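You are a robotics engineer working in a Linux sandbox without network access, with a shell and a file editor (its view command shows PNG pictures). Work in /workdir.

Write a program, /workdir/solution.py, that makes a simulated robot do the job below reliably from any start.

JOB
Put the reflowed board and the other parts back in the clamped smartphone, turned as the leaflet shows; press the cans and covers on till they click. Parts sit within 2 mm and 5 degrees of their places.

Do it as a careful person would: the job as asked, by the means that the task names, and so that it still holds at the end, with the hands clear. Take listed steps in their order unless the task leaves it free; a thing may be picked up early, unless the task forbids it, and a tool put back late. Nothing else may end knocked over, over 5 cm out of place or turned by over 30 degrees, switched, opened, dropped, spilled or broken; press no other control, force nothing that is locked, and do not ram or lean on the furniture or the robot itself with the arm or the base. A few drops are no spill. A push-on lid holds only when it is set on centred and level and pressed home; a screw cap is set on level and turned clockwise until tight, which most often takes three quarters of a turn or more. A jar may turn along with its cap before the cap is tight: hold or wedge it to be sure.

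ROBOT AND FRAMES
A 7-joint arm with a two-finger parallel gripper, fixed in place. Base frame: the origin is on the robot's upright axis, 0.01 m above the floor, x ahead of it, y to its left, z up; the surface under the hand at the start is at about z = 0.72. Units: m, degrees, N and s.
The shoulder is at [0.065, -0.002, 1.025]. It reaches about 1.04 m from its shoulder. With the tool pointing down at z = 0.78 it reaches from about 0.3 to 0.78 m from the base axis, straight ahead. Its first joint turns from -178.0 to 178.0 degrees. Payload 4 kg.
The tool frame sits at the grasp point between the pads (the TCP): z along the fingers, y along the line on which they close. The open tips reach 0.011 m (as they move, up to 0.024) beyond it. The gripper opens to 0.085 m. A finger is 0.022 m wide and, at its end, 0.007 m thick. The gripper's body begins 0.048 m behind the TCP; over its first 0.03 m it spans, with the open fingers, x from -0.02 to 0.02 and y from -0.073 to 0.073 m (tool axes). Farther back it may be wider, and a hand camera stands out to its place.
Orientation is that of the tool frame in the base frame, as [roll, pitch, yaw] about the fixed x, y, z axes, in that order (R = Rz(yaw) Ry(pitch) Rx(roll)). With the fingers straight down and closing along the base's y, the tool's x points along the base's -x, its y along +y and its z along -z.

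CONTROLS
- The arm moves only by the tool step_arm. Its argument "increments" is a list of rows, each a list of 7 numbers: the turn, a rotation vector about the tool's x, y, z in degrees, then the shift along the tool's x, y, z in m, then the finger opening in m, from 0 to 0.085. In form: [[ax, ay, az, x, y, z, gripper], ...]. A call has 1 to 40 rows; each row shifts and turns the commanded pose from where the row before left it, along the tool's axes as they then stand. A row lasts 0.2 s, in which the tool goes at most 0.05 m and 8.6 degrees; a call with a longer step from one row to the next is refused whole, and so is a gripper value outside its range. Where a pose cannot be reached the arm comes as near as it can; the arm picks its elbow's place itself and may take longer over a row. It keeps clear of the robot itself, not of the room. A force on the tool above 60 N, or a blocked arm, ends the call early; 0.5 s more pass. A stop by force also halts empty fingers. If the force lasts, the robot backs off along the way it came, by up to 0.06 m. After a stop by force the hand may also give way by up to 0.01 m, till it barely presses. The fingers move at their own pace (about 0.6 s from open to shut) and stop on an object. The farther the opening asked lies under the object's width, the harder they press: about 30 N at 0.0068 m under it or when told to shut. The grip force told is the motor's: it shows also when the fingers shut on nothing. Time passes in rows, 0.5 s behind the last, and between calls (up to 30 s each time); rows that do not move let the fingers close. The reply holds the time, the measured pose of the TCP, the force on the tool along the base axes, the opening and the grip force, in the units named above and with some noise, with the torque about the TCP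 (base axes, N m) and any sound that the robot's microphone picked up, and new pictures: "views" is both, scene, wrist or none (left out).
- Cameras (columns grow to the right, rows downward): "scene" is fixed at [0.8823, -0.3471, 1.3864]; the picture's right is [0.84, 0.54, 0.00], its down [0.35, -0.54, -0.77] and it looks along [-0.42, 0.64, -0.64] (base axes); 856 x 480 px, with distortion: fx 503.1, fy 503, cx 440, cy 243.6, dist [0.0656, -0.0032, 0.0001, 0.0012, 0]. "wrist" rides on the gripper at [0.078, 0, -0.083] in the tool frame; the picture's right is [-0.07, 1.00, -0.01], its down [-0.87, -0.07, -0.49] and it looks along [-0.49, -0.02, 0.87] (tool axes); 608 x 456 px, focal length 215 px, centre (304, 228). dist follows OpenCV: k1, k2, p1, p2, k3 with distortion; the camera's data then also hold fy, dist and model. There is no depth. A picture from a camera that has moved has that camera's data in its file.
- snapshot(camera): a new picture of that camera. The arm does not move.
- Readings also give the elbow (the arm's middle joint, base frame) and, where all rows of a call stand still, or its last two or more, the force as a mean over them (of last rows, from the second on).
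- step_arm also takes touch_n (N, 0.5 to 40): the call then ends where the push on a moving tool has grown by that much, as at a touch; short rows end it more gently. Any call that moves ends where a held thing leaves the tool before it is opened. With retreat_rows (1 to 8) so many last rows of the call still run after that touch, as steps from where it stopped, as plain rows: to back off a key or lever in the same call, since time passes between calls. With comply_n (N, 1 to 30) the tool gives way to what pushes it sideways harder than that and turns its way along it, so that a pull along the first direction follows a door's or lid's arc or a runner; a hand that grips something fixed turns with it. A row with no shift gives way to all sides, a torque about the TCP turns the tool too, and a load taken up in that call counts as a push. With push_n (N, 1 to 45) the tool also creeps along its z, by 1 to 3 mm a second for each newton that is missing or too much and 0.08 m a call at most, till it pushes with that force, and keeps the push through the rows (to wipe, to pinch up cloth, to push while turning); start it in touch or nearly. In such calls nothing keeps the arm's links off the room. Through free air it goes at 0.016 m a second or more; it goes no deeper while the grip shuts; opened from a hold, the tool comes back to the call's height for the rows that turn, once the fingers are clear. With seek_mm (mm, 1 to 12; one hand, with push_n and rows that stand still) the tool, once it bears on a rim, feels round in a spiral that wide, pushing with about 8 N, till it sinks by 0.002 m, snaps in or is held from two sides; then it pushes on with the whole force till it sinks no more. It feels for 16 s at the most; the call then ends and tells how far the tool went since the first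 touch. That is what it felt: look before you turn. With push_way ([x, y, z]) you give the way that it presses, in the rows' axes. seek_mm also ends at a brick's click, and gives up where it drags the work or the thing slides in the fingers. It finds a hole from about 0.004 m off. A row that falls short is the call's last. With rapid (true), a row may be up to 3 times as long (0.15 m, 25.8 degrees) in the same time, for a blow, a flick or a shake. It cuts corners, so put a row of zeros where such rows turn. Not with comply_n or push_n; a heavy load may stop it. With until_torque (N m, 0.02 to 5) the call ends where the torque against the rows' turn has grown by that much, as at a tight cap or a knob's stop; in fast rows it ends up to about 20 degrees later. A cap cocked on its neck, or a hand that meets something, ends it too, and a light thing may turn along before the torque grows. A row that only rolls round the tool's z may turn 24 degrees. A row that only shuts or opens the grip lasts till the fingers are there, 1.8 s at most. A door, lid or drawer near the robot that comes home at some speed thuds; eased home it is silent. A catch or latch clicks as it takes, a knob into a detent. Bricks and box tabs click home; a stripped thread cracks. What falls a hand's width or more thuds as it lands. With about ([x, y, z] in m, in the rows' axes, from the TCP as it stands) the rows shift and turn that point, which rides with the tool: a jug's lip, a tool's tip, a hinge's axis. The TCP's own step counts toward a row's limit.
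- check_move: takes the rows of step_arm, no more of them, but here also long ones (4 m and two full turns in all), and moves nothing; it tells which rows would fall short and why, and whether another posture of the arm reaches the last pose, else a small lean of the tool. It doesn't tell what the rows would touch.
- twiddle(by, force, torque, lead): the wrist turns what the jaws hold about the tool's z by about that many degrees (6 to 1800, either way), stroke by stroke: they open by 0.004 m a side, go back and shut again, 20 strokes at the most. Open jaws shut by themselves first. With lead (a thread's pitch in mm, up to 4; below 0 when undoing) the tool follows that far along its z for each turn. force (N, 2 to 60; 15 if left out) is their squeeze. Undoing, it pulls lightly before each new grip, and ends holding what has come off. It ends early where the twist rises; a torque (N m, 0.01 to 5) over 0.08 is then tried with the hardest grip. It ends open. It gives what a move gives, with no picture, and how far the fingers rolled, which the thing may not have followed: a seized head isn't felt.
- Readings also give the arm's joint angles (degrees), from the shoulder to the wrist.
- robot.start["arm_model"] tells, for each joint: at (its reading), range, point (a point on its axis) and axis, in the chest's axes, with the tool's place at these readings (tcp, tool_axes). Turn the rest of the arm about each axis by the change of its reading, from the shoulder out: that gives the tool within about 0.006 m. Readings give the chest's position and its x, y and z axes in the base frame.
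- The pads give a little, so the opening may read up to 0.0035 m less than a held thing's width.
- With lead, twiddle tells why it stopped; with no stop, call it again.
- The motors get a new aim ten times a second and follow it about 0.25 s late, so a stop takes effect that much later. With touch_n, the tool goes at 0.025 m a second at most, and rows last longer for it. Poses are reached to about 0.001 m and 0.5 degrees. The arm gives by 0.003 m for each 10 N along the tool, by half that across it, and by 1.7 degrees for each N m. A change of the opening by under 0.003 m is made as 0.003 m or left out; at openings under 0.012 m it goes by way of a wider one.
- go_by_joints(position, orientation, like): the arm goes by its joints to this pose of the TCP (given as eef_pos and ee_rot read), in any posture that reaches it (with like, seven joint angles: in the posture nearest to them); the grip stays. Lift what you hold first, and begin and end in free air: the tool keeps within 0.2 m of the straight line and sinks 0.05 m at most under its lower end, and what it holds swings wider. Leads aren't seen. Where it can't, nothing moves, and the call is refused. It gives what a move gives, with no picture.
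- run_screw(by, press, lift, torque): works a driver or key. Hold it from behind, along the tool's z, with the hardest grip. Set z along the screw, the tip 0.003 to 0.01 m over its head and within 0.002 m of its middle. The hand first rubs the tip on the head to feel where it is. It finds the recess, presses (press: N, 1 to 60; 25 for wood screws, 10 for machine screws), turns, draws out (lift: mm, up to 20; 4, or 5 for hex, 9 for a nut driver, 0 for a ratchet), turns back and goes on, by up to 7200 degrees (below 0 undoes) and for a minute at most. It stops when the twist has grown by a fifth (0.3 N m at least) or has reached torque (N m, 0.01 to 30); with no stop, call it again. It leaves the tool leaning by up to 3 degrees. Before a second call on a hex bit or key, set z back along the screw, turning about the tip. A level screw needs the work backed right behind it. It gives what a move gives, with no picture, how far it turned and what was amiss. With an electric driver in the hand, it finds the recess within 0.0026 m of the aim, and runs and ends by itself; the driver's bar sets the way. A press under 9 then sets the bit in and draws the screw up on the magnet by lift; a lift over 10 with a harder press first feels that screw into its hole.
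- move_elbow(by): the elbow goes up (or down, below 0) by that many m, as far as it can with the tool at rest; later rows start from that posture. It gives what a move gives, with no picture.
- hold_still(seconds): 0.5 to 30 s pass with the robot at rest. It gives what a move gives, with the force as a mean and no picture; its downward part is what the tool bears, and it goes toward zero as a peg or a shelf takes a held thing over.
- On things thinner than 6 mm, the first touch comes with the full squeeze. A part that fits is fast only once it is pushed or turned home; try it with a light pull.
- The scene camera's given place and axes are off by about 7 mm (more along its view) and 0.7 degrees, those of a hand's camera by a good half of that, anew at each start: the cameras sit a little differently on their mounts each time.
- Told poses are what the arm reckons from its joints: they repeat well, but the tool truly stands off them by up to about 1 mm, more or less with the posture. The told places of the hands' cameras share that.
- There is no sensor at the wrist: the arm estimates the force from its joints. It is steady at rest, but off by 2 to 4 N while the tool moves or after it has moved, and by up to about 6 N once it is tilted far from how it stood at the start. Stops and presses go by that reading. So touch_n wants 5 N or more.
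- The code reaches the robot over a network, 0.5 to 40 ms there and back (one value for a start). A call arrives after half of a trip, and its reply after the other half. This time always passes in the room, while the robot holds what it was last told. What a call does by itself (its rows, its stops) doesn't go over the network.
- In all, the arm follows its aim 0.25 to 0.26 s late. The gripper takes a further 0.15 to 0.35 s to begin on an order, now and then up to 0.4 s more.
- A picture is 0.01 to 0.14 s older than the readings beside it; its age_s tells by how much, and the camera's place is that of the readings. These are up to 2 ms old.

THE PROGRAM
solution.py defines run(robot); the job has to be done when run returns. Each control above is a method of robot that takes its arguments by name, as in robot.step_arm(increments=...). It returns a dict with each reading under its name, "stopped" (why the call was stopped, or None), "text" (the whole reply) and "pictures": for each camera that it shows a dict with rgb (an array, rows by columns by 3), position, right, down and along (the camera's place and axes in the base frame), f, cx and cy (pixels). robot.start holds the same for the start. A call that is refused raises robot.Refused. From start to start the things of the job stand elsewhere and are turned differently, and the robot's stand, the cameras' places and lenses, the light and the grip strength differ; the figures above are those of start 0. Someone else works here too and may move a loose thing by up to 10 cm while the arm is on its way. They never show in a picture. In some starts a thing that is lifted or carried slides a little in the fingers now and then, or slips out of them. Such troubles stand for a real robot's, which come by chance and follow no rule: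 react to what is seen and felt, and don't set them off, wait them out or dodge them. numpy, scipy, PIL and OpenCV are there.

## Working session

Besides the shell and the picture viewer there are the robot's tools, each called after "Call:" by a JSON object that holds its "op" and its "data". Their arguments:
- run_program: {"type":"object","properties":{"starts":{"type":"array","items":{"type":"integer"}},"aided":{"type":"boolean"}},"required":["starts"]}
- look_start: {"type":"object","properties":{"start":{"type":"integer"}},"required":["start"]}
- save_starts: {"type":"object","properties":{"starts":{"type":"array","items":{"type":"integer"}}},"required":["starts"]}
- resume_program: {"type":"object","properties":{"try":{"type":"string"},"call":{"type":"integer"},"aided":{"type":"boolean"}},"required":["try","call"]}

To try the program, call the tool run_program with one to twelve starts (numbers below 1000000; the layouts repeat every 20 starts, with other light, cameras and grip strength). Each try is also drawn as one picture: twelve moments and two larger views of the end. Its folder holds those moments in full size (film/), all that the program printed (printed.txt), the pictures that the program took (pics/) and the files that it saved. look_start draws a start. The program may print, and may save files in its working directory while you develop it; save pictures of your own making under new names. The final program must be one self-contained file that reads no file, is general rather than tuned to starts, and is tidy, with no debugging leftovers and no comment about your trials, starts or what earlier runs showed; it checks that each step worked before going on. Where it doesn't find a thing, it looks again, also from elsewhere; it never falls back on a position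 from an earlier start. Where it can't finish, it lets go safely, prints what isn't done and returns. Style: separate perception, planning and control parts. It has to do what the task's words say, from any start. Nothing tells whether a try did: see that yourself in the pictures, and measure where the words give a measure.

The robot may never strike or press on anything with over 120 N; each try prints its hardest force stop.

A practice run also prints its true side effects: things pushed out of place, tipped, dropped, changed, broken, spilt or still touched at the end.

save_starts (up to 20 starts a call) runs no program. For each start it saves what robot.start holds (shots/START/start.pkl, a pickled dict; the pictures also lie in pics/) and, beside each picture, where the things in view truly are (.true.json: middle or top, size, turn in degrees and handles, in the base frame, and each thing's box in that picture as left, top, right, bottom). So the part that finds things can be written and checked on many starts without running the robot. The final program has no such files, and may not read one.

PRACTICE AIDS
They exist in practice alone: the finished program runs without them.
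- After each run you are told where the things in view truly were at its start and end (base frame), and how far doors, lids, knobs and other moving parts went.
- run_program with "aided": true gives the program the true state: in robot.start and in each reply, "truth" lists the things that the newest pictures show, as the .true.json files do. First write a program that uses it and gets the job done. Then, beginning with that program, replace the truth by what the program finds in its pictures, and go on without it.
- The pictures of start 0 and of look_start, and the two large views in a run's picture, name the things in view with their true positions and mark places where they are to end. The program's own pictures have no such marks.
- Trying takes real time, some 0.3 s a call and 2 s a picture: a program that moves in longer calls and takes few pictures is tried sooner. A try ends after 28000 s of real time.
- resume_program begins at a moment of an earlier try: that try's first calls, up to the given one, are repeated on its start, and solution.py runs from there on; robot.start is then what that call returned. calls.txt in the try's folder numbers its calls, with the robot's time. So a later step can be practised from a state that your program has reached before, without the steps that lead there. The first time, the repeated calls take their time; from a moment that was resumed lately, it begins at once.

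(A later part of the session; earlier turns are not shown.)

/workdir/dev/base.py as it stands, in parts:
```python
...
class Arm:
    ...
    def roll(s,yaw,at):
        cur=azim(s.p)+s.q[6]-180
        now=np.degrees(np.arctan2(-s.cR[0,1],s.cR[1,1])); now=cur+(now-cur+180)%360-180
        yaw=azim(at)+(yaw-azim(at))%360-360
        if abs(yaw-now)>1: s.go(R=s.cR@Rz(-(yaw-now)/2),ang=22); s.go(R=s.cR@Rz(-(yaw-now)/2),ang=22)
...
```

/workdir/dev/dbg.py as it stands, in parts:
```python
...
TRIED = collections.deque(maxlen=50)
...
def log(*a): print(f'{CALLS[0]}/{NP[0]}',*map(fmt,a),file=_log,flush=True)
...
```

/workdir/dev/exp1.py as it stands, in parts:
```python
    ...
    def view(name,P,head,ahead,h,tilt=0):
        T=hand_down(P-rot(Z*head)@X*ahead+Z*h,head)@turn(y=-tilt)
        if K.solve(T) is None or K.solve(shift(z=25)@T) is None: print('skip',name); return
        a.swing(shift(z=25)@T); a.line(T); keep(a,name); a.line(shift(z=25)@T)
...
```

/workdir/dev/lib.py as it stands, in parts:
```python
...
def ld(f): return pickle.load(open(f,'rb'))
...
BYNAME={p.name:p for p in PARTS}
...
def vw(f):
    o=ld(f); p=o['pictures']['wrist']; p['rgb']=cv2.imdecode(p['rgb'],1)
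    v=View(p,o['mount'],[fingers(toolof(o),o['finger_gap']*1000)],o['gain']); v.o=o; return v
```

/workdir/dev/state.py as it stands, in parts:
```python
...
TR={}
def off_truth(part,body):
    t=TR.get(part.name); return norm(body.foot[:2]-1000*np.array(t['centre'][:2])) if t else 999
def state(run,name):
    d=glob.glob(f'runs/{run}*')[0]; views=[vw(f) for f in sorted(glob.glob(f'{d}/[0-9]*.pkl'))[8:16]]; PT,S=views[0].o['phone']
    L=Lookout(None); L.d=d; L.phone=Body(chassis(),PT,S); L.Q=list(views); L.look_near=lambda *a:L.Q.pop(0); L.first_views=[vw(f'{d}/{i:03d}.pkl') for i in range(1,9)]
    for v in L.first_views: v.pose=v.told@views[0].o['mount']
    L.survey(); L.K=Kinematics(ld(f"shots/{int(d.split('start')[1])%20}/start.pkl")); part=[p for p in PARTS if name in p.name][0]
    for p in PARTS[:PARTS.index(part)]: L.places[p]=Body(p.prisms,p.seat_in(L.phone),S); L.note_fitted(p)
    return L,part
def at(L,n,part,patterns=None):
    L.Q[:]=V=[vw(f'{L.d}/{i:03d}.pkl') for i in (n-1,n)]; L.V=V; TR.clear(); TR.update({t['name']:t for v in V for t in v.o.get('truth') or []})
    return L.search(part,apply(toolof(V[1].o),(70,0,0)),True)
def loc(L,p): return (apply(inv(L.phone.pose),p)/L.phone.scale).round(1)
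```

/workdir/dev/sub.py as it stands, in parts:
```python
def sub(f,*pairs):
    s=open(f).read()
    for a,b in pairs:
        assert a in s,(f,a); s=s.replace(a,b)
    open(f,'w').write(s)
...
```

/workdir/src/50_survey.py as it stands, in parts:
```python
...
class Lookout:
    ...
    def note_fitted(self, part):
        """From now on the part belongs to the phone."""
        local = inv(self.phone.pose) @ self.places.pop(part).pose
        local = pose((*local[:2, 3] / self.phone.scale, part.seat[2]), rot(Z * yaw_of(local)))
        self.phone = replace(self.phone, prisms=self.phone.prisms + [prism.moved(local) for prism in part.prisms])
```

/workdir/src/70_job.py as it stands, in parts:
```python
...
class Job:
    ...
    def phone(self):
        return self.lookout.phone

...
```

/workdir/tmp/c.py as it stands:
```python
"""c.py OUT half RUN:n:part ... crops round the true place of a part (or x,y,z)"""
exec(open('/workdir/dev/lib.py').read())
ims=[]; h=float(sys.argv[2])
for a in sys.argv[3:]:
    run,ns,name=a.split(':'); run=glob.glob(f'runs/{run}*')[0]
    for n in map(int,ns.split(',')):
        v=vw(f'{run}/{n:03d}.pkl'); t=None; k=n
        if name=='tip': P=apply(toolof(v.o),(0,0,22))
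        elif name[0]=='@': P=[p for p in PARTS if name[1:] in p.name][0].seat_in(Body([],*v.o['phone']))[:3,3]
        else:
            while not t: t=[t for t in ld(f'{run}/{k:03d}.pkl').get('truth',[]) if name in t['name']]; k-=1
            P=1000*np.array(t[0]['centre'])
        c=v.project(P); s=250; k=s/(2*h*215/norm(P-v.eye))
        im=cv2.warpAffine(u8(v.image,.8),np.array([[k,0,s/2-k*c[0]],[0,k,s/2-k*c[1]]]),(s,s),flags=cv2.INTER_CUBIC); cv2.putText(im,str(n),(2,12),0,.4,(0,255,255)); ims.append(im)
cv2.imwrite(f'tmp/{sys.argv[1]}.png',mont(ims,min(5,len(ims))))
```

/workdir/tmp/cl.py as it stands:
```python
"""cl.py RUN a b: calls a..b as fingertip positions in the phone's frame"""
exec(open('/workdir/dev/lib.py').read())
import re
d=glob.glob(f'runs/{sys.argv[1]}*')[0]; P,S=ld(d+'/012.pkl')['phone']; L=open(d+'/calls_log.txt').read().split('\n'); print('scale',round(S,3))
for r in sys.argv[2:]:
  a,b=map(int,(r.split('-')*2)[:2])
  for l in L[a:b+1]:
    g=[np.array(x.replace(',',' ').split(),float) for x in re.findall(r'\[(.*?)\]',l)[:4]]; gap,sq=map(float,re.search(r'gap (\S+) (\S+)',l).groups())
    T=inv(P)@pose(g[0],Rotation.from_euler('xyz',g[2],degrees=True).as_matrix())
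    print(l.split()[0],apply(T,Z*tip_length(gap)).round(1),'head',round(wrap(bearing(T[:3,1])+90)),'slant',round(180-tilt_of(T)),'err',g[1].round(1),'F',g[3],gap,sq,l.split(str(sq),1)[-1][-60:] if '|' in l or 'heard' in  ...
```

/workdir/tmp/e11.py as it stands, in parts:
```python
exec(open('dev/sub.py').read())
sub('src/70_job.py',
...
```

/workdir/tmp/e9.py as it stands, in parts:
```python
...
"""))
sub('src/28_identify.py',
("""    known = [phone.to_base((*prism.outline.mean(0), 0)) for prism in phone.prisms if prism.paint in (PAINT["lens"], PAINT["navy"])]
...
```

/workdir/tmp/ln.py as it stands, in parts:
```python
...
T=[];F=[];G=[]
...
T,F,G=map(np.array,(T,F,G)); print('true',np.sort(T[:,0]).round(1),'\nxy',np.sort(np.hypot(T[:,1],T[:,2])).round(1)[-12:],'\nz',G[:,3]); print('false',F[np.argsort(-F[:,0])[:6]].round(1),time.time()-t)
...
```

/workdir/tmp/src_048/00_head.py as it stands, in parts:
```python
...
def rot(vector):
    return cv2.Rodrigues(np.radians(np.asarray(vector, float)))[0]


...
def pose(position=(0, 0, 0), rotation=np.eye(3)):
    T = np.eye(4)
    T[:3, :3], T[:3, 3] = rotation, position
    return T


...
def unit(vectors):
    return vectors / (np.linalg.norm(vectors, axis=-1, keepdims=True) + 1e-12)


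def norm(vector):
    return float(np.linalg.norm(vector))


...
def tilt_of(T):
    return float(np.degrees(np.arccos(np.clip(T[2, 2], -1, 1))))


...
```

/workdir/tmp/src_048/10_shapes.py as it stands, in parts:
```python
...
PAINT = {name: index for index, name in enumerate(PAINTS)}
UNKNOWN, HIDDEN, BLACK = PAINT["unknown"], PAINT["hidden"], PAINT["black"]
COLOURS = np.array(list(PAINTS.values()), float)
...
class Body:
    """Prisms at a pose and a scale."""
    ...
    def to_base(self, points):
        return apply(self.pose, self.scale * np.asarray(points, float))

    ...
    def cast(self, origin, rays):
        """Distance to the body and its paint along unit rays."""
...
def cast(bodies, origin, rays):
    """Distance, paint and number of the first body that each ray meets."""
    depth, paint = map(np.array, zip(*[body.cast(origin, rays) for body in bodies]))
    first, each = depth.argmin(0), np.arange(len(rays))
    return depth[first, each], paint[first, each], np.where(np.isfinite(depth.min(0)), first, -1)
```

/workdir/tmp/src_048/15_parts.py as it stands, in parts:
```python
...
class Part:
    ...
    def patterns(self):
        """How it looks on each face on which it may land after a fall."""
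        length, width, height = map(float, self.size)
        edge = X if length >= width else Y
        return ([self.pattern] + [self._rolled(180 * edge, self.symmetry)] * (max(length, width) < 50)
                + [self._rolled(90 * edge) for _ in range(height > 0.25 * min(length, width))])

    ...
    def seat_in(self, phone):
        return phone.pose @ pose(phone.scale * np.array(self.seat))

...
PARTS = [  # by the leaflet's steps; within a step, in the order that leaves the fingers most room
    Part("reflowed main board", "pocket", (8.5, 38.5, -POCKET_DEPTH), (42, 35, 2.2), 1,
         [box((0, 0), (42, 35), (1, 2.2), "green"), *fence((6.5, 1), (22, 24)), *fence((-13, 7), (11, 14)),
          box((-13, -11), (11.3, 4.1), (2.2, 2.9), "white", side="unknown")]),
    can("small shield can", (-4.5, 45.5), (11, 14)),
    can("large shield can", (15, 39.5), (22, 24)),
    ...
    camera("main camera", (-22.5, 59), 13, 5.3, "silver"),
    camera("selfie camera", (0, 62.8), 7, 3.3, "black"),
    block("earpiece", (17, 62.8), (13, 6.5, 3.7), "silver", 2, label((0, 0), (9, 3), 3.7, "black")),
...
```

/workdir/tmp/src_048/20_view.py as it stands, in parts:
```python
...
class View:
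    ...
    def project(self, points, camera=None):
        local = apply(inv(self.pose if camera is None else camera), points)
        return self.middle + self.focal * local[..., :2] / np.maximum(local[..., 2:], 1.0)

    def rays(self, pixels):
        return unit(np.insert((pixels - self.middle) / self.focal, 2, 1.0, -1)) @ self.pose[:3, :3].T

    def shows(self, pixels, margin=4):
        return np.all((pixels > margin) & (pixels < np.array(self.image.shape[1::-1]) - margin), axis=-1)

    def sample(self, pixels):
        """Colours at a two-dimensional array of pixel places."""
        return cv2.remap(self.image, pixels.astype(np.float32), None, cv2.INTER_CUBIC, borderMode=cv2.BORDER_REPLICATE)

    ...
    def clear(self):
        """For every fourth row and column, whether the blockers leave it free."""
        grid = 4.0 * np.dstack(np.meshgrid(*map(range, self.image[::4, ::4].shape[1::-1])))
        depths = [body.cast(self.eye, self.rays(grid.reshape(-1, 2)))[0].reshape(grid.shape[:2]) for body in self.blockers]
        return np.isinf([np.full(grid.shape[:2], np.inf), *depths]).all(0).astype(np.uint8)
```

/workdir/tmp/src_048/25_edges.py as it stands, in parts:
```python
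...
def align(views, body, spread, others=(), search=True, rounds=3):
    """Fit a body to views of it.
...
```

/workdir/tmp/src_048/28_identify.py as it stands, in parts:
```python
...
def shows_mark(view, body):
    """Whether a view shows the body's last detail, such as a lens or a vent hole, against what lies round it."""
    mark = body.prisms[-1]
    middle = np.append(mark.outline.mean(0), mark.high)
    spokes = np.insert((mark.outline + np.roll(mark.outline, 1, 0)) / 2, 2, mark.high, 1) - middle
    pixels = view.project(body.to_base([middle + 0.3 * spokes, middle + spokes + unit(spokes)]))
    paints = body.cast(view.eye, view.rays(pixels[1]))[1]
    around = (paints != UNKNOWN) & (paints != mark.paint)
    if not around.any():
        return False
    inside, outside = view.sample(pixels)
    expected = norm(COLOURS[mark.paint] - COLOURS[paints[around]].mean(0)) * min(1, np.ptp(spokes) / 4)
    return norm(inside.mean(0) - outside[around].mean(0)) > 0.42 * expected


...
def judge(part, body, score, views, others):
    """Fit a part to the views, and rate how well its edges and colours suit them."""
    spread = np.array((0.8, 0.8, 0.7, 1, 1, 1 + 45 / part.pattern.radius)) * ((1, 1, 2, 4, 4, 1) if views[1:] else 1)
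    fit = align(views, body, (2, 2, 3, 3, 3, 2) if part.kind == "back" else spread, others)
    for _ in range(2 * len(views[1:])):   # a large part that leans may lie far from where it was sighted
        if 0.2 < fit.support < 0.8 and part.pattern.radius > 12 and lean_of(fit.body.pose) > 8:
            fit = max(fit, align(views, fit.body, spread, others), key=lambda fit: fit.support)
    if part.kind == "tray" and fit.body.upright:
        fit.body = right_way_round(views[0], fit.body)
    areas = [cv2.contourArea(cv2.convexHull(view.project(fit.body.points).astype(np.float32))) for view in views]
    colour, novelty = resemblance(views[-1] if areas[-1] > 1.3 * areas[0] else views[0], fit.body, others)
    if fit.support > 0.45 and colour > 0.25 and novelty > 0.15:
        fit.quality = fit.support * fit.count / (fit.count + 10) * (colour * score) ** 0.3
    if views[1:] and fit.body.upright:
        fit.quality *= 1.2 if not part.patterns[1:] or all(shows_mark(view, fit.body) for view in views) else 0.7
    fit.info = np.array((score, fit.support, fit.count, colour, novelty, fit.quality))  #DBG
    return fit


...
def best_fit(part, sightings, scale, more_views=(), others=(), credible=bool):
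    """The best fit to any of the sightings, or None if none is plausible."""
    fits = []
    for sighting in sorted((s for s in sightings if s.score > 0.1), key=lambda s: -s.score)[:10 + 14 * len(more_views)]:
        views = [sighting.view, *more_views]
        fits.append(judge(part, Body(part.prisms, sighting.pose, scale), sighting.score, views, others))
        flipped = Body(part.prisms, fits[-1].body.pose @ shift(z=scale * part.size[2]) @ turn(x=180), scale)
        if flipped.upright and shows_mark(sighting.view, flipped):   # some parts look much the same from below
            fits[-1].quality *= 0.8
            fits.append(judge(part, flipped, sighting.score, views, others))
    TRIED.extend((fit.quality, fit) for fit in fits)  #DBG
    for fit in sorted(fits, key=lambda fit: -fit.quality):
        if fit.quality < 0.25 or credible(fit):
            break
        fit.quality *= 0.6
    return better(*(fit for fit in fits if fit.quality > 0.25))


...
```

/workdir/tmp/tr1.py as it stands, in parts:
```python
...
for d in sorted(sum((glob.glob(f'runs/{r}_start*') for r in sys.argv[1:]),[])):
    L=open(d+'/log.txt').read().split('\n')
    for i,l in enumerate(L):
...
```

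```bash
cd /workdir && cat > tmp/mk.py <<'EOF'
exec(open('/workdir/dev/lib.py').read())
def contrast(view, body):
    mark = body.prisms[-1]
    middle = np.append(mark.outline.mean(0), mark.high)
    spokes = np.insert((mark.outline + np.roll(mark.outline, 1, 0)) / 2, 2, mark.high, 1) - middle
    pixels = view.project(body.to_base([middle + 0.3 * spokes, middle + spokes + unit(spokes)]))
    paints = body.cast(view.eye, view.rays(pixels[1]))[1]
    around = (paints != UNKNOWN) & (paints != mark.paint)
    if not around.any(): return None
    inside, outside = view.sample(pixels)
    return inside.mean(0)-outside[around].mean(0), (COLOURS[mark.paint] - COLOURS[paints[around]].mean(0)) * min(1, np.ptp(spokes) / 4)
rows=[]
for d in sorted(glob.glob('runs/0[34]*')):
    cnt=collections.Counter()
    for f in sorted(glob.glob(d+'/*.pkl'))[16:]:
        o=ld(f); v=None
        if not o.get('phone'): continue
        eye=1000*np.array(o['pictures']['wrist']['position'])
        for t in o.get('truth') or []:
            p=BYNAME.get(t['name'])
            if not p or not p.patterns[1:] or t.get('tilt') not in (0,180): continue
            c=np.append(1000*np.array(t['centre'][:2]),1000*t['foot_top_z'][0])
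            if norm(c-eye)>165 or norm((c-eye)[:2])>85 or o['finger_gap']<.08 or norm((c-o['phone'][0][:3,3])[:2])<80: continue
            k=(p.name,t['tilt'])
            if cnt[k]>=(8 if t['tilt'] else 4 if p.dark else 2): continue
            v=v or vw(f)
            if not v.shows(v.project(c),30) or not v.clear[tuple((v.project(c)[::-1]/4).astype(int))]: continue
            cnt[k]+=1
            fit=align([v],Body(p.prisms,pose(c,rot(Z*t['yaw'])),o['phone'][1]),(.8,.8,.3,.3,.3,1))
            r=contrast(v,fit.body)
            if r and fit.support>.3: rows.append((f,p.name,t['tilt'],fit.support,*r))
pickle.dump(rows,open('tmp/marks.pkl','wb'))
EOF
export OMP_NUM_THREADS=1; time python tmp/mk.py; cat > tmp/mk2.py <<'EOF'
exec(open('/workdir/dev/lib.py').read())
R=ld('tmp/marks.pkl')
for p in PARTS:
    for tilt in 0,180:
        r=[x for x in R if x[1]==p.name and x[2]==tilt and x[3]>.45]
        if r:
            a=np.array([norm(x[4])/norm(x[5]) for x in r]); b=np.array([x[4]@x[5]/norm(x[5])**2 for x in r]); c=np.array([x[4][2]-x[4][:2].mean() for x in r])
            q=(0,2,10,50,90,100)
            print(f'{p.name[:9]:9} {tilt:3} n{len(r):3}',np.percentile(a,q).round(2),np.percentile(b,q).round(2),np.percentile(c,q).round(0) if 'camera' in p.name else '')
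EOF
python tmp/mk2.py
```

```text
reflowed    0 n172 [0.38 0.5  0.59 0.74 0.89 1.03] [0.38 0.5  0.59 0.74 0.89 1.03] 
small shi   0 n172 [0.58 0.98 1.56 2.91 4.56 8.82] [0.58 0.98 1.56 2.91 4.56 8.8 ] 
small shi 180 n 33 [0.01 0.01 0.02 0.05 0.13 0.29] [-0.28 -0.2  -0.07  0.01  0.08  0.23] 
large shi   0 n171 [ 1.11  1.4   1.82  3.69  5.81 10.77] [ 1.11  1.4   1.82  3.69  5.81 10.75] 
large shi 180 n 22 [0.01 0.01 0.01 0.02 0.07 0.2 ] [-0.2  -0.17 -0.07 -0.01  0.02  0.03] 
wide came   0 n172 [0.59 0.67 0.78 1.01 2.62 9.36] [0.52 0.57 0.69 0.91 1.78 4.4 ] [13. 19. 26. 35. 46. 53.]
wide came 180 n  8 [0.01 0.01 0.03 0.05 0.1  0.13] [-0.02 -0.02 -0.02  0.    0.04  0.06] [-1. -1. -0.  0.  1.  1.]
macro cam   0 n172 [ 0.87  0.98  1.1   1.4   1.9  13.52] [0.45 0.58 0.79 1.06 1.54 6.28] [22. 25. 31. 39. 47. 57.]
macro cam 180 n  4 [0.04 0.04 0.05 0.07 0.08 0.09] [-0.05 -0.05 -0.05 -0.03  0.01  0.02] [-2. -2. -2. -1.  0.  1.]
main came   0 n172 [0.4  0.5  0.53 0.7  0.96 5.7 ] [0.34 0.39 0.47 0.62 0.83 2.48] [11. 16. 20. 26. 35. 49.]
main came 180 n 18 [0.01 0.01 0.02 0.05 0.24 0.26] [-0.04 -0.04 -0.03 -0.    0.09  0.13] [-1. -1. -1.  0.  1.  2.]
selfie ca   0 n341 [ 0.08  0.3   0.54  0.92  4.56 14.31] [-0.21  0.14  0.41  0.82  2.06  5.63] [-9. -1.  5. 16. 27. 36.]
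selfie ca 180 n 18 [0.03 0.03 0.04 0.08 0.15 0.25] [-0.09 -0.09 -0.07 -0.03 -0.    0.02] [-3. -3. -2. -1. -0.  0.]
earpiece    0 n172 [0.55 0.72 0.86 1.12 1.38 1.81] [0.55 0.72 0.86 1.12 1.38 1.81] 
earpiece  180 n  5 [0.02 0.02 0.02 0.03 0.06 0.07] [0.02 0.02 0.02 0.03 0.06 0.07] 
port boar   0 n150 [0.7  0.73 0.88 1.21 1.56 1.94] [0.69 0.73 0.87 1.18 1.52 1.87] 
port boar 180 n 13 [0.01 0.01 0.01 0.02 0.03 0.04] [-0.03 -0.03 -0.03 -0.01  0.01  0.02] 
audio jac   0 n171 [0.6  0.73 0.79 0.92 1.13 1.25] [0.6  0.73 0.79 0.92 1.13 1.25] 
audio jac 180 n 16 [0.   0.   0.   0.01 0.09 0.15] [-0.05 -0.05 -0.02  0.01  0.05  0.15] 
coin moto   0 n169 [0.4  0.44 0.54 0.72 1.03 1.56] [0.38 0.44 0.53 0.72 1.02 1.55] 
loudspeak   0 n172 [0.61 0.68 0.76 0.96 1.23 1.61] [0.61 0.68 0.76 0.95 1.23 1.6 ] 
loudspeak 180 n 13 [0.   0.01 0.02 0.04 0.07 0.07] [-0.03 -0.03 -0.03  0.    0.04  0.06] 
lower cov   0 n166 [0.64 0.67 0.73 0.9  1.2  1.58] [0.64 0.67 0.73 0.9  1.2  1.58] 
lower cov 180 n 13 [0.   0.   0.   0.01 0.01 0.02] [-0.   -0.    0.    0.01  0.01  0.02] 
board cov   0 n165 [0.43 0.49 0.57 0.77 1.05 1.42] [0.41 0.46 0.56 0.77 1.04 1.41] 
card tray   0 n166 [0.52 0.93 1.21 1.6  2.   2.41] [0.41 0.86 1.16 1.48 1.79 2.  ] 
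real	1m21.069s
user	0m53.966s
sys	0m3.061s
```

```bash
cd /workdir && cat dev/state.py | head -40; cat > tmp/mk3.py <<'EOF'
exec(open('/workdir/dev/lib.py').read())
R=ld('tmp/marks.pkl')
for x in R:
    if x[1]=='selfie camera' and x[2]==0 and x[3]>.45 and (x[4]@x[5]/norm(x[5])**2<.3 or '166' in x[0]): print(x[0][5:].replace('start',''),round(x[3],2),x[4].round(0),x[5].round(0))
EOF
python tmp/mk3.py
```

```text
"""state(run, name) -> Lookout as it was when that part was begun; at(L, n, part) replays the search that ended with picture n"""
exec(open('/workdir/dev/lib.py').read())
TR={}
def off_truth(part,body):
    t=TR.get(part.name); return norm(body.foot[:2]-1000*np.array(t['centre'][:2])) if t else 999
def state(run,name):
    d=glob.glob(f'runs/{run}*')[0]; views=[vw(f) for f in sorted(glob.glob(f'{d}/[0-9]*.pkl'))[8:16]]; PT,S=views[0].o['phone']
    L=Lookout(None); L.d=d; L.phone=Body(chassis(),PT,S); L.Q=list(views); L.look_near=lambda *a:L.Q.pop(0); L.first_views=[vw(f'{d}/{i:03d}.pkl') for i in range(1,9)]
    for v in L.first_views: v.pose=v.told@views[0].o['mount']
    L.survey(); L.K=Kinematics(ld(f"shots/{int(d.split('start')[1])%20}/start.pkl")); part=[p for p in PARTS if name in p.name][0]
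    for p in PARTS[:PARTS.index(part)]: L.places[p]=Body(p.prisms,p.seat_in(L.phone),S); L.note_fitted(p)
    return L,part
def at(L,n,part,patterns=None):
    L.Q[:]=V=[vw(f'{L.d}/{i:03d}.pkl') for i in (n-1,n)]; L.V=V; TR.clear(); TR.update({t['name']:t for v in V for t in v.o.get('truth') or []})
    return L.search(part,apply(toolof(V[1].o),(70,0,0)),True)
def loc(L,p): return (apply(inv(L.phone.pose),p)/L.phone.scale).round(1)
034_72/024.pkl 0.6 [-3. -8.  2.] [-3. -3. 23.]
035_86/039.pkl 0.53 [ 6. -1.  7.] [-3. -3. 23.]
035_86/045.pkl 0.6 [ 0. -5.  2.] [-3. -3. 23.]
035_86/046.pkl 0.48 [ 3. -3.  4.] [-3. -3. 23.]
038_70/028.pkl 0.55 [-1. -5.  5.] [-3. -3. 23.]
041_103/023.pkl 0.6 [ 8. -0.  4.] [-3. -3. 23.]
041_103/024.pkl 0.55 [ 3. -5. -3.] [-3. -3. 23.]
041_109/058.pkl 0.65 [ 4. -2.  2.] [-3. -3. 23.]
041_113/023.pkl 0.61 [-10. -14.  -7.] [-3. -3. 23.]
041_116/057.pkl 0.6 [ -5. -10.   1.] [-3. -3. 23.]
043_121/024.pkl 0.55 [ 2. -1. -0.] [-3. -3. 23.]
046_132/023.pkl 0.6 [ -8. -12.   2.] [-3. -3. 23.]
046_133/023.pkl 0.61 [-3. -8.  3.] [-3. -3. 23.]
046_133/024.pkl 0.58 [-5. -8.  1.] [-3. -3. 23.]
046_134/046.pkl 0.6 [-13. -16.   1.] [-3. -3. 23.]
047_121/024.pkl 0.55 [5. 1. 4.] [-3. -3. 23.]
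048_151/033.pkl 0.58 [ 8. -6. -5.] [-3. -3. 23.]
048_153/024.pkl 0.61 [-7. -9.  3.] [-3. -3. 23.]
049_157/039.pkl 0.57 [ 0. -5.  5.] [-3. -3. 23.]
049_166/039.pkl 0.65 [ 4. -2.  8.] [-3. -3. 23.]
049_166/045.pkl 0.5 [-4. -7.  2.] [-3. -3. 23.]
049_166/046.pkl 0.57 [ 2. -3.  7.] [-3. -3. 23.]
049_166/057.pkl 0.88 [-1. -1. 17.] [-3. -3. 23.]
```

```bash
cd /workdir && cat > tmp/r1.py <<'EOF'
exec(open('/workdir/dev/state.py').read())
L,part=state(sys.argv[1],sys.argv[2])
for n in map(int,sys.argv[3:]):
    TRIED.clear(); b=at(L,n,part)
    print(n,'->',b and (round(b.quality,2),round(tilt_of(b.body.pose)),round(off_truth(part,b.body),1)),'true',TR[part.name]['tilt'])
    for q,f in sorted(TRIED,key=lambda x:-x[0]):
        if off_truth(part,f.body)<5: print('   ',f.info.round(2),round(f.quality,2),'tilt',round(tilt_of(f.body.pose)),'off',round(off_truth(part,f.body),1),'z',loc(L,f.body.foot)[2],[bool(shows_mark(v,f.body)) for v in L.V])
EOF
export OMP_NUM_THREADS=1; python tmp/r1.py 049_start166 selfie 61 111 71 91; cat src/22_search.py
```

```text
61 -> (np.float64(0.41), 180, 0.7) true 0
    [ 0.42  0.91 54.    0.6   0.59  0.51] 0.41 tilt 180 off 0.7 z -16.1 [True, True]
    [ 0.31  0.72 93.    0.66  0.65  0.41] 0.41 tilt 87 off 1.4 z -16.1 [True, False]
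    [ 0.42  0.69 78.    0.64  0.63  0.29] 0.29 tilt 0 off 0.7 z -15.3 [False, True]
    [ 0.3   0.71 79.    0.65  0.64  0.27] 0.27 tilt 1 off 0.7 z -15.5 [False, True]
111 -> (np.float64(0.49), 176, 0.5) true 0
    [ 0.43  0.99 88.    0.67  0.66  0.61] 0.49 tilt 176 off 0.5 z -17.2 [True, True]
    [ 0.35  0.68 95.    0.7   0.69  0.4 ] 0.4 tilt 92 off 1.5 z -17.6 [True, False]
    [ 0.43  0.79 92.    0.73  0.72  0.35] 0.35 tilt 8 off 0.8 z -16.7 [False, True]
    [  0.3    0.76 102.     0.73   0.72   0.31] 0.31 tilt 4 off 0.5 z -16.5 [False, True]
71 -> (np.float64(0.4), 90, 0.7) true 90
    [ 0.39  0.7  57.    0.66  0.65  0.4 ] 0.4 tilt 90 off 0.7 z -15.7 [False, False]
    [ 0.24  0.44 86.    0.34  0.33  0.  ] 0.0 tilt 178 off 1.3 z -14.5 [True, False]
    [  0.24   0.35 109.     0.37   0.36   0.  ] 0.0 tilt 3 off 1.5 z -13.6 [True, False]
    [ 0.14  0.39 90.    0.4   0.39  0.  ] 0.0 tilt 1 off 2.0 z -15.0 [True, True]
91 -> (np.float64(0.49), 90, 0.3) true 90
    [ 0.36  0.88 78.    0.58  0.57  0.49] 0.49 tilt 90 off 0.3 z -15.0 [True, False]
    [ 0.23  0.51 78.    0.34  0.33  0.21] 0.17 tilt 179 off 1.3 z -15.4 [True, True]
    [  0.23   0.42 105.     0.34   0.33   0.  ] 0.0 tilt 1 off 1.5 z -14.2 [True, True]
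    [ 0.14  0.17 96.    0.33  0.32  0.  ] 0.0 tilt 1 off 3.6 z -21.4 [True, True]
    [  0.12   0.38 100.     0.36   0.35   0.  ] 0.0 tilt 4 off 1.0 z -15.3 [True, True]
# =============================================================================================
# Perception: searching a picture for a thing
# =============================================================================================

def from_above(bodies, points):
    """Height and paint of what lies uppermost at each point."""
    origin = np.append(points[:, :2].mean(0), 1e6)
    rays = unit(points - origin)
    depth, paint, _ = cast(bodies, origin, rays)
    return origin[2] + depth * rays[:, 2], paint


def scattered(points, count):
    """Numbers of that many points which lie far apart."""
    chosen, distance = [], np.linalg.norm(points - points.sum(0) / max(len(points), 1), axis=1) + 1e3
    for _ in range(min(count, len(points))):
        chosen.append(distance.argmax())
        distance = np.minimum(distance, np.linalg.norm(points - points[chosen[-1]], axis=1))
    return chosen


class Pattern:
    """How a thing looks from above: some points in each of its paints, and some on its edges."""

    def __init__(self, prisms, symmetry, lie=np.eye(4)):
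        self.lie, body = lie, [Body(prisms, lie)]
        self.radius = np.linalg.norm(body[0].points[:, :2], axis=1).max()
        self.step = float(np.clip(self.radius / 18, 0.6, 2.0))
        turns = int(np.ceil(2 * np.pi * self.radius / (2.5 * self.step) / symmetry))
        self.yaws = np.arange(turns) * 360 / symmetry / turns

        side = np.arange(-self.radius, self.radius, self.step / 3)
        grid = np.dstack(np.meshgrid(side, side, 0)).reshape(-1, 3)
        heights, paints = from_above(body, grid)
        self.level = np.median(heights[paints != UNKNOWN])
        self.patches = {}
        for paint in set(paints) - {UNKNOWN}:
            depth = cv2.distanceTransform((paints == paint).reshape(len(side), -1).astype(np.uint8), cv2.DIST_L2, 3).ravel()
            if depth.max() > 3.5 and paint != PAINT["lens"]:
                inner = grid[depth > min(0.45 * depth.max(), 6)]
                self.patches[paint] = inner[scattered(inner, 16)]

        points, tangents = map(np.vstack, zip(*[prism.rim(self.step) for prism in prisms]))
        points, normals = apply(lie, points) * (1, 1, 0), np.cross(tangents @ lie[:3, :3].T, Z)
        paints = [from_above(body, points + way * normals)[1] for way in (-1.4 * self.step, -0.05, 0.05, 1.4 * self.step)]
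        clean = np.flatnonzero((paints[0] == paints[1]) & (paints[1] != paints[2]) & (paints[2] == paints[3]))
        clean = clean[scattered(points[clean], 40)]
        self.points, self.facings = points[clean], np.degrees(np.arctan2(normals[clean, 1], normals[clean, 0]))
        self.ring = np.insert(disc((0, 0), 2 * self.radius + 8, (0, 0), "unknown").outline, 2, 0, 1)


class Chart:
    """A view redrawn from straight above, true to scale at one height."""

    def __init__(self, view, centre, radius, step):
        self.side = step * np.arange(-int(radius / step), int(radius / step) + 1)
        pixels = view.project(centre + np.dstack(np.meshgrid(self.side, self.side, 0))).astype(np.float32)
        self.seen = cv2.erode(cv2.remap(view.clear, pixels / 4, None, cv2.INTER_NEAREST), np.ones((3, 3)))
        blur = max(0.1, 0.4 * step * view.focal[0] / max(view.eye[2] - centre[2], 50))
        image = cv2.remap(cv2.GaussianBlur(view.image, (0, 0), blur), pixels, None, cv2.INTER_LINEAR)
        sharpened = 1.7 * image - 0.7 * cv2.GaussianBlur(image, (0, 0), 2.5)  # colours bleed into small things
        self.tones = tones(np.stack([image, sharpened]))
        gx, gy = (cv2.Sobel(np.sqrt(np.maximum(image, 0) + 10), -1, *order, scale=1 / 8) for order in ((1, 0), (0, 1)))
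        straight, slanted = (gx * gx - gy * gy).sum(2), (2 * gx * gy).sum(2)
        self.edges = []
        for angle in np.arange(8) * np.pi / 4:
            strength = np.sqrt(np.maximum(straight * float(np.cos(angle)) + slanted * float(np.sin(angle))
                                          - 0.5 * np.hypot(straight, slanted), 0))
            self.edges.append(cv2.dilate(self.seen * strength / (strength + 0.4), np.ones((3, 3))))


@dataclass
class Sighting:
    score: float
    pose: np.ndarray
    view: View


def sight(view, pattern, centre, radius, scales, count=3, taken=()):
    """The likeliest poses of a thing whose foot is near the centre, and at its height.

    Places that lie in line with one of the taken bodies are left out.
    """
    top = np.add(centre, Z * pattern.level * np.mean(scales))
    border = int((pattern.radius + 4) * max(scales) / pattern.step) + 2
    chart = Chart(view, top, radius + (border + 1) * pattern.step, pattern.step)
    paints = {paint: chart.seen * likeness(chart.tones, COLOURS[paint]).max(0) for paint in pattern.patches}
    side = chart.side[border:-border]

    def mean_at(maps, points):
        total = np.zeros((len(side),) * 2, np.float32)
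        for values, (column, row, _) in zip(maps, border + np.rint(points / pattern.step).astype(int)):
            total += values[row:row + len(side), column:column + len(side)]
        return total / len(points)

    best, yaws = np.zeros((2, len(side), len(side)), np.float32)
    for yaw, scale in itertools.product(pattern.yaws, scales):
        R = scale * rot(-Z * yaw)
        score = mean_at([chart.edges[i] for i in np.rint((pattern.facings + yaw) / 22.5).astype(int) % 8], pattern.points @ R)
        colour = np.prod([mean_at(itertools.repeat(paints[paint]), points @ R) for paint, points in pattern.patches.items()], 0)
        score *= colour ** (1 / len(paints))
        if list(paints) == [BLACK]:  # unlike a shadow, a black thing ends on all sides
            score *= (1 - mean_at(itertools.repeat(paints[BLACK]), pattern.ring)) ** 3
        yaws[score > best] = yaw
        best = np.maximum(best, score)

    sightings, smooth = [], cv2.GaussianBlur(best, (0, 0), 0.8)
    for body in taken:
        rays = body.points - view.eye
        points = (view.eye + rays * (top[2] - view.eye[2]) / rays[:, 2:] - centre)[:, :2]
        hull = cv2.convexHull(np.rint((points - side[0]) / pattern.step).astype(np.int32))
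        cv2.fillConvexPoly(smooth, hull, 0)
        cv2.polylines(smooth, [hull], True, 0, int(4 / pattern.step))
    for _ in range(count):
        column, row = cv2.minMaxLoc(smooth)[3]
        T = pose(np.add(centre, (side[column], side[row], 0)), rot(Z * yaws[row, column]))
        sightings.append(Sighting(float(best[row, column] * (smooth[row, column] > 0)), T @ pattern.lie, view))
        cv2.circle(smooth, (column, row), border // 2, 0, -1)
    return sightings
```

```bash
cd /workdir && cat > dev/replay.py <<'EOF'
"""replay.py TAG K: replays first searches of aided runs (half K of them) -> tmp/replay_TAG_K.pkl"""
exec(open('/workdir/dev/state.py').read())
if os.path.exists(f'tmp/var_{sys.argv[1]}.py'): exec(open(f'tmp/var_{sys.argv[1]}.py').read())
out=[]
runs=sorted(glob.glob('runs/03[3-9]_*')+glob.glob('runs/04[0136-9]_*')+glob.glob('runs/05*'))
for d in runs[int(sys.argv[2])::2]:
    if not os.path.exists(d+'/log.txt'): continue
    todo=[]; name=None; cnt=collections.Counter()
    for l in open(d+'/log.txt'):
        w=l.split()
        if len(w)<2: continue
        if w[1]=='=====': name=' '.join(w[2:-1])
        elif w[1]=='search' and name:
            if cnt[name]<8 and name in BYNAME and BYNAME[name].patterns[1:]: todo.append((BYNAME[name],int(w[0].split('/')[1])))
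            cnt[name]+=1; name=None
    if not todo: continue
    L,_=state(d[5:],'main board'); done=0
    for part,n in todo:
        for p in PARTS[done:PARTS.index(part)]: L.places[p]=Body(p.prisms,p.seat_in(L.phone),L.phone.scale); L.note_fitted(p); done+=1
        TRIED.clear(); b=at(L,n,part); t=TR.get(part.name)
        if not t: continue
        out.append(dict(run=d,n=n,name=part.name,true=t,best=b and (b.quality,b.body.pose,off_truth(part,b.body)),
                        fits=[(f.info,f.quality,f.body.pose,f.body.scale,off_truth(part,f.body)) for q,f in TRIED if q>0]))
pickle.dump(out,open(f'tmp/replay_{sys.argv[1]}_{sys.argv[2]}.pkl','wb'))
EOF
export OMP_NUM_THREADS=1; (timeout 3000 python dev/replay.py base 0 > tmp/rp0.txt 2>&1 & timeout 3000 python dev/replay.py base 1 > tmp/rp1.txt 2>&1; wait); tail -n 3 tmp/rp0.txt tmp/rp1.txt
```

```text
Still running in the background as job /tmp/bash_jobs.1000/6f67a58384b5 (pid 18282).
```

```bash
cd /workdir && tail -n 3 tmp/rp0.txt tmp/rp1.txt; cat > tmp/rs.py <<'EOF'
exec(open('/workdir/dev/lib.py').read())
R=sum((ld(f'tmp/replay_{sys.argv[1]}_{k}.pkl') for k in (0,1)),[])
C=collections.Counter(); bad=[]
for r in R:
    b=r['best']; t=r['true']
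    near=[f for f in r['fits'] if f[4]<6]
    k='none' if not b else 'elsewhere' if b[2]>8 else 'ok' if abs(tilt_of(b[1])-t['tilt'])<25 else 'face'
    C[k]+=1
    if k=='face' or (k!='ok' and near): print(k,r['run'][5:].replace('start',''),r['n'],r['name'],'true',t['tilt'],b and f'{b[0]:.2f} tilt {tilt_of(b[1]):.0f}',' | '.join(f'{f[1]:.2f}@{tilt_of(f[2]):.0f}' for f in sorted(near,key=lambda f:-f[1])[:4]))
print(C)
EOF
python tmp/rs.py base
```

```text
==> tmp/rp0.txt <==

==> tmp/rp1.txt <==
elsewhere 038_70 214 coin motor true 180 0.53 tilt 90 0.30@172
elsewhere 038_70 216 coin motor true 180 0.43 tilt 90 0.39@168
elsewhere 038_70 242 coin motor true 180 0.42 tilt 91 0.33@172
elsewhere 038_70 278 coin motor true 180 0.40 tilt 89 0.36@171
none 039_79 135 wide camera true 49 None 0.24@94
face 039_79 289 selfie camera true 0 0.43 tilt 179 0.43@179 | 0.39@95 | 0.33@2 | 0.32@1
elsewhere 039_79 337 port board true 143 0.38 tilt 82 0.33@179 | 0.32@157 | 0.31@157
face 039_79 576 card tray true 22 0.71 tilt 160 0.71@160 | 0.69@159 | 0.39@20 | 0.35@19
face 049_166 61 selfie camera true 0 0.41 tilt 180 0.41@180 | 0.41@87 | 0.29@0 | 0.27@1
face 049_166 111 selfie camera true 0 0.49 tilt 176 0.49@176 | 0.40@92 | 0.35@8 | 0.31@4
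elsewhere 038_85 183 earpiece true 180 0.54 tilt 178 0.52@176 | 0.49@93 | 0.49@93
elsewhere 038_85 203 audio jack true 180 0.53 tilt 84 0.43@105 | 0.37@170 | 0.30@77 | 0.30@77
elsewhere 038_85 207 audio jack true 180 0.52 tilt 92 0.41@175 | 0.40@85 | 0.32@87
elsewhere 038_85 209 audio jack true 90 0.38 tilt 84 0.27@89
elsewhere 038_85 269 audio jack true 90 0.33 tilt 93 0.33@88
elsewhere 038_85 561 card tray true 9 0.56 tilt 110 0.41@171 | 0.34@10 | 0.34@10
elsewhere 038_85 565 card tray true 9 0.56 tilt 120 0.35@169 | 0.30@11 | 0.29@11
elsewhere 038_85 699 card tray true 9 0.58 tilt 69 0.30@9
elsewhere 039_70 107 large shield can true 180 0.50 tilt 88 0.50@178 | 0.30@2
none 041_102 59 selfie camera true 0 None 0.23@179 | 0.21@89 | 0.20@1 | 0.19@3
Counter({'ok': 362, 'elsewhere': 26, 'none': 6, 'face': 4})
```

```bash
cd /workdir && cat > tmp/mk4.py <<'EOF'
exec(open('/workdir/dev/lib.py').read())
R=sum((ld(f'tmp/replay_base_{k}.pkl') for k in (0,1)),[])
def metrics(view, body):
    mark = body.prisms[-1]
    middle = np.append(mark.outline.mean(0), mark.high)
    spokes = np.insert((mark.outline + np.roll(mark.outline, 1, 0)) / 2, 2, mark.high, 1) - middle
    pixels = view.project(body.to_base([middle + 0.3 * spokes, middle + spokes + unit(spokes)]))
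    paints = body.cast(view.eye, view.rays(pixels[1]))[1]
    around = (paints != UNKNOWN) & (paints != mark.paint)
    if not around.any(): return [0,0,0]
    inside, outside = view.sample(pixels)
    e=(COLOURS[mark.paint] - COLOURS[paints[around]].mean(0)) * min(1, np.ptp(spokes) / 4)
    c=inside.mean(0)-outside[around].mean(0)
    w=np.array((0,-1,1.)) if mark.paint==PAINT['lens'] else e
    return [norm(c)/norm(e), c@e/(e@e), c@w/(e@w)]
rows=collections.defaultdict(list)
for r in R:
    p=BYNAME[r['name']]; t=r['true']['tilt']
    ups=[f for f in r['fits'] if f[4]<3 and tilt_of(f[2])<45]
    if not ups: continue
    f=max(ups,key=lambda f:f[0][1]); V=[vw(f"{r['run']}/{i:03d}.pkl") for i in (r['n']-1,r['n'])]
    m=np.array([metrics(v,Body(p.prisms,f[2],f[3])) for v in V])
    g='selfie' if p.dark else 'camera' if 'camera' in p.name else 'other'
    rows[g,'up' if t<45 else 'not'].append(m)
    if g=='other' and (t<45)!=(m[:,1].min()>.3): print(r['run'],r['n'],p.name,t,m.T.round(2).tolist())
for k,m in sorted(rows.items()):
    m=np.array(m); print(k,len(m))
    for j in range(3): print('   both',np.sort(m[:,:,j].min(1))[slice(0,6) if k[1]=='up' else slice(-6,None)].round(2),'steep',np.sort(m[:,1,j])[slice(0,6) if k[1]=='up' else slice(-6,None)].round(2))
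EOF
export OMP_NUM_THREADS=1; python tmp/mk4.py
```

```text
runs/035_start84 85 audio jack 90 [[0.56, 0.65], [0.56, 0.65], [0.56, 0.65]]
runs/035_start96 142 card tray 24 [[1.33, 0.6], [1.33, -0.38], [1.33, -0.38]]
runs/039_start79 576 card tray 22 [[1.03, 0.29], [0.99, 0.27], [0.99, 0.27]]
runs/039_start85 51 small shield can 0 [[0.02, 1.3], [0.02, 1.3], [0.02, 1.3]]
runs/041_start104 89 audio jack 90 [[0.6, 0.75], [0.6, 0.75], [0.6, 0.75]]
('camera', 'up') 21
   both [0.6  0.66 0.8  0.8  0.83 0.85] steep [0.74 0.81 0.85 0.86 0.89 0.92]
   both [0.4  0.47 0.6  0.62 0.68 0.71] steep [0.54 0.6  0.62 0.66 0.68 0.71]
   both [0.55 0.57 0.61 0.67 0.67 0.71] steep [0.59 0.72 0.76 0.76 0.79 0.79]
('other', 'not') 52
   both [0.05 0.05 0.06 0.06 0.56 0.6 ] steep [0.09 0.09 0.09 0.1  0.65 0.75]
   both [0.01 0.02 0.03 0.04 0.56 0.6 ] steep [0.04 0.06 0.09 0.09 0.65 0.75]
   both [0.01 0.02 0.03 0.04 0.56 0.6 ] steep [0.04 0.06 0.09 0.09 0.65 0.75]
('other', 'up') 193
   both [0.02 0.29 0.41 0.51 0.53 0.53] steep [0.29 0.56 0.58 0.6  0.6  0.64]
   both [-0.38  0.02  0.27  0.38  0.41  0.47] steep [-0.38  0.27  0.56  0.58  0.6   0.6 ]
   both [-0.38  0.02  0.27  0.38  0.41  0.47] steep [-0.38  0.27  0.56  0.58  0.6   0.6 ]
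('selfie', 'not') 3
   both [0.06 0.06 0.07] steep [0.06 0.06 0.07]
   both [-0.19 -0.11 -0.08] steep [-0.05 -0.02  0.02]
   both [-0.11 -0.05  0.06] steep [-0.04 -0.03  0.06]
('selfie', 'up') 11
   both [0.27 0.28 0.3  0.33 0.35 0.38] steep [0.54 0.55 0.68 0.78 0.8  0.8 ]
   both [-0.1  -0.03  0.18  0.19  0.25  0.26] steep [0.54 0.54 0.64 0.76 0.77 0.77]
   both [0.15 0.2  0.28 0.31 0.33 0.4 ] steep [0.51 0.52 0.54 0.64 0.67 0.79]
```

```bash
cd /workdir && sed -i "s/m\[:,:,j\].min(1)/m[:,:,j].max(1)/; s/'   both'/'   any'/; /if g=='other' and/d" tmp/mk4.py; export OMP_NUM_THREADS=1; python tmp/mk4.py | cut -d s -f1-3 | cut -c1-45
```

```text
('camera', 'up') 21
   any [0.74 0.81 0.85 0.86 0.89 0.92] steep 
   any [0.54 0.6  0.66 0.74 0.75 0.75] steep 
   any [0.59 0.72 0.76 0.76 0.79 0.79] steep 
('other', 'not') 52
   any [0.1  0.1  0.11 0.15 0.65 0.75] steep 
   any [0.07 0.09 0.09 0.15 0.65 0.75] steep 
   any [0.07 0.09 0.09 0.15 0.65 0.75] steep 
('other', 'up') 193
   any [0.57 0.58 0.6  0.64 0.66 0.66] steep 
   any [0.57 0.58 0.6  0.63 0.66 0.66] steep 
   any [0.57 0.58 0.6  0.63 0.66 0.66] steep 
('selfie', 'not') 3
   any [0.1  0.22 0.31] steep [0.06 0.06 0.07
   any [-0.05 -0.02  0.02] steep [-0.05 -0.02
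   any [-0.04 -0.03  0.07] steep [-0.04 -0.03
('selfie', 'up') 11
   any [0.54 0.55 0.68 0.78 0.8  0.8 ] steep 
   any [0.54 0.54 0.64 0.76 0.77 0.77] steep 
   any [0.51 0.52 0.54 0.64 0.67 0.79] steep 
```

```bash
cd /workdir && cat > tmp/e12.py <<'EOF'
exec(open('dev/sub.py').read())
sub('src/28_identify.py',
("""    expected = norm(COLOURS[mark.paint] - COLOURS[paints[around]].mean(0)) * min(1, np.ptp(spokes) / 4)
    return norm(inside.mean(0) - outside[around].mean(0)) > 0.42 * expected
""","""    expected = (COLOURS[mark.paint] - COLOURS[paints[around]].mean(0)) * min(1, np.ptp(spokes) / 4)
    return (inside.mean(0) - outside[around].mean(0)) @ unit(expected) > 0.33 * norm(expected)
"""),
("or all(shows_mark(view, fit.body) for view in views) else 0.7","or any(shows_mark(view, fit.body) for view in views) else 0.7"),
("fits[-1].quality *= 0.8","fits[-1].quality *= 0.7"))
EOF
python tmp/e12.py; export OMP_NUM_THREADS=1; (timeout 3000 python dev/replay.py new 0 > tmp/rp0.txt 2>&1 & timeout 3000 python dev/replay.py new 1 > tmp/rp1.txt 2>&1; wait); python tmp/rs.py new > tmp/rs_new.txt
```

```text
Still running in the background as job /tmp/bash_jobs.1000/1def151e96df (pid 18416).
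```

```bash
cd /workdir && python tmp/cl.py 049_start158 266-281 | cut -c1-150; python dev/lg.py 049_start162 | grep -e ===== -e TROUBLE -e pinch -e drag -e shove| cut -c1-120 | head -40
```

```text
scale 1.028
266 [-210.9   25.1   15.9] head 75 slant 0 err [-0.2 -0.5  0.6] F [-0.1  0.1  0.1] 8.8 23.6 
267 [-22.8  25.1  15. ] head 90 slant 0 err [ 147.8 -116.5   -0.1] F [-1.8  0.1  1.1] 8.8 23.5 
268 [-22.7  25.1  15. ] head 90 slant 0 err [ 0.1 -0.3 -0.1] F [-1.8 -0.2  0.9] 8.8 23.7 
269 [-22.7  25.1  15. ] head 90 slant 0 err [ 0.1 -0.3 -0.1] F [-1.9 -0.3  1.1] 8.8 23.7 
270 [-22.5  25.2  12.7] head 90 slant 0 err [ 0.2 -0.3  0. ] F [-0.3 -0.1  2.4] 8.8 24.0 
271 [-22.7  25.1  10.4] head 90 slant 0 err [-0.  -0.3  0. ] F [-0.6  0.3  1.3] 8.8 23.6 
272 [-23.   25.3   8.4] head 90 slant 0 err [-0.1 -0.   0.4] F [-0.9  0.   1.2] 8.8 23.7 
273 [-22.7  25.6   5.7] head 90 slant 0 err [0.3 0.1 0.1] F [-0.7 -0.3  0.3] 8.8 23.8 
274 [-22.6  25.8   3. ] head 90 slant 0 err [ 0.5  0.2 -0.2] F [-0.8 -0.3  0.8] 8.8 24.1 
275 [-22.7  25.4   1. ] head 90 slant 0 err [ 0.2 -0.1  0.1] F [-1.1 -0.3  1. ] 8.8 23.4 
276 [-22.8  25.    1. ] head 90 slant 0 err [-0.2 -0.4  0.1] F [0.1 0.4 0.2] 11.9 0.1 
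277 [-23.   24.9   6.6] head 90 slant 0 err [-0.2  0.  -0.4] F [-0.9 -0.5  1. ] 11.9 0.1 
278 [-22.9  24.5  14.4] head 90 slant 0 err [-0.4 -0.3 -0.6] F [ 0.1 -0.3  1. ] 11.9 0.1 
279 [-22.9  24.7  28.4] head 90 slant 0 err [-0.3 -0.2  0.1] F [-0.3 -0.7  0.8] 84.7 0.0 
280 [-22.5  32.7  27.8] head 90 slant 0 err [ 5.   5.9 -0.5] F [-0.9 -0.6  1.2] 84.7 0.0 
281 [-22.4  32.4  27.6] head 90 slant 0 err [ 0.1 -0.2 -0.4] F [-0.9 -0.7  1.1] 84.7 0.1 
146/30  large shield can: grasp [0 0 17.62] 0 lean 1.21e-06 depth 7.852 cost 7.059; 166/33 ! stopped: the held thing lef
170/33  large shield can: 174/35 earlier 0.908 1. 0 0 0.01 [-0.2 -0.1 4.9 1.7 16 17]; 174/35 earlier 0.908 1. 0 3 0.01 [
212/45  large shield can: 216/47 earlier 0.562 0.719 0 126 0.999 [0.2 0 -1.1 -0.5 3 0]; 216/47 earlier 0.562 0.719 0 98 
259/57  large shield can: 263/59 earlier 0.804 0.87 0 120 0.999 [0.2 -0.1 -0.9 -0.7 5.8 0]; 263/59 earlier 0.804 0.87 0 
306/67  large shield can: 310/69 earlier 0.857 0.927 0.00806 124 0.999 [0.2 -0.2 -0.9 0.7 3.1 0]; 310/69 earlier 0.857 0
358/77  large shield can: 362/79 earlier 0.811 0.878 0 115 0.995 [0.7 0 -0.6 0.8 4.5 0]; 362/79 earlier 0.811 0.878 0 71
880/150  phone battery: 896/153 gripped [0.13 0.1 -1.33 -0.1 0 -0.11] 0.0743 16.8; 898/153 ! stopped in row 3: the held 
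```

```bash
cd /workdir && grep -v "^elsewhere 038" tmp/rs_new.txt | cut -c1-150; export OMP_NUM_THREADS=1; python tmp/c.py k124 22 049_start158:48,49,50:macro 047_start121:65,67:selfie
```

```text
face 035_96 142 card tray true 24 0.67 tilt 158 0.67@158 | 0.55@158 | 0.52@22
none 039_79 135 wide camera true 49 None 0.24@94
elsewhere 039_79 337 port board true 143 0.38 tilt 82 0.33@179 | 0.32@157 | 0.31@157
face 039_79 576 card tray true 22 0.71 tilt 160 0.71@160 | 0.69@159 | 0.67@20 | 0.60@19
elsewhere 039_70 107 large shield can true 180 0.50 tilt 88 0.50@178 | 0.30@2
Counter({'ok': 368, 'elsewhere': 23, 'none': 5, 'face': 2})
```

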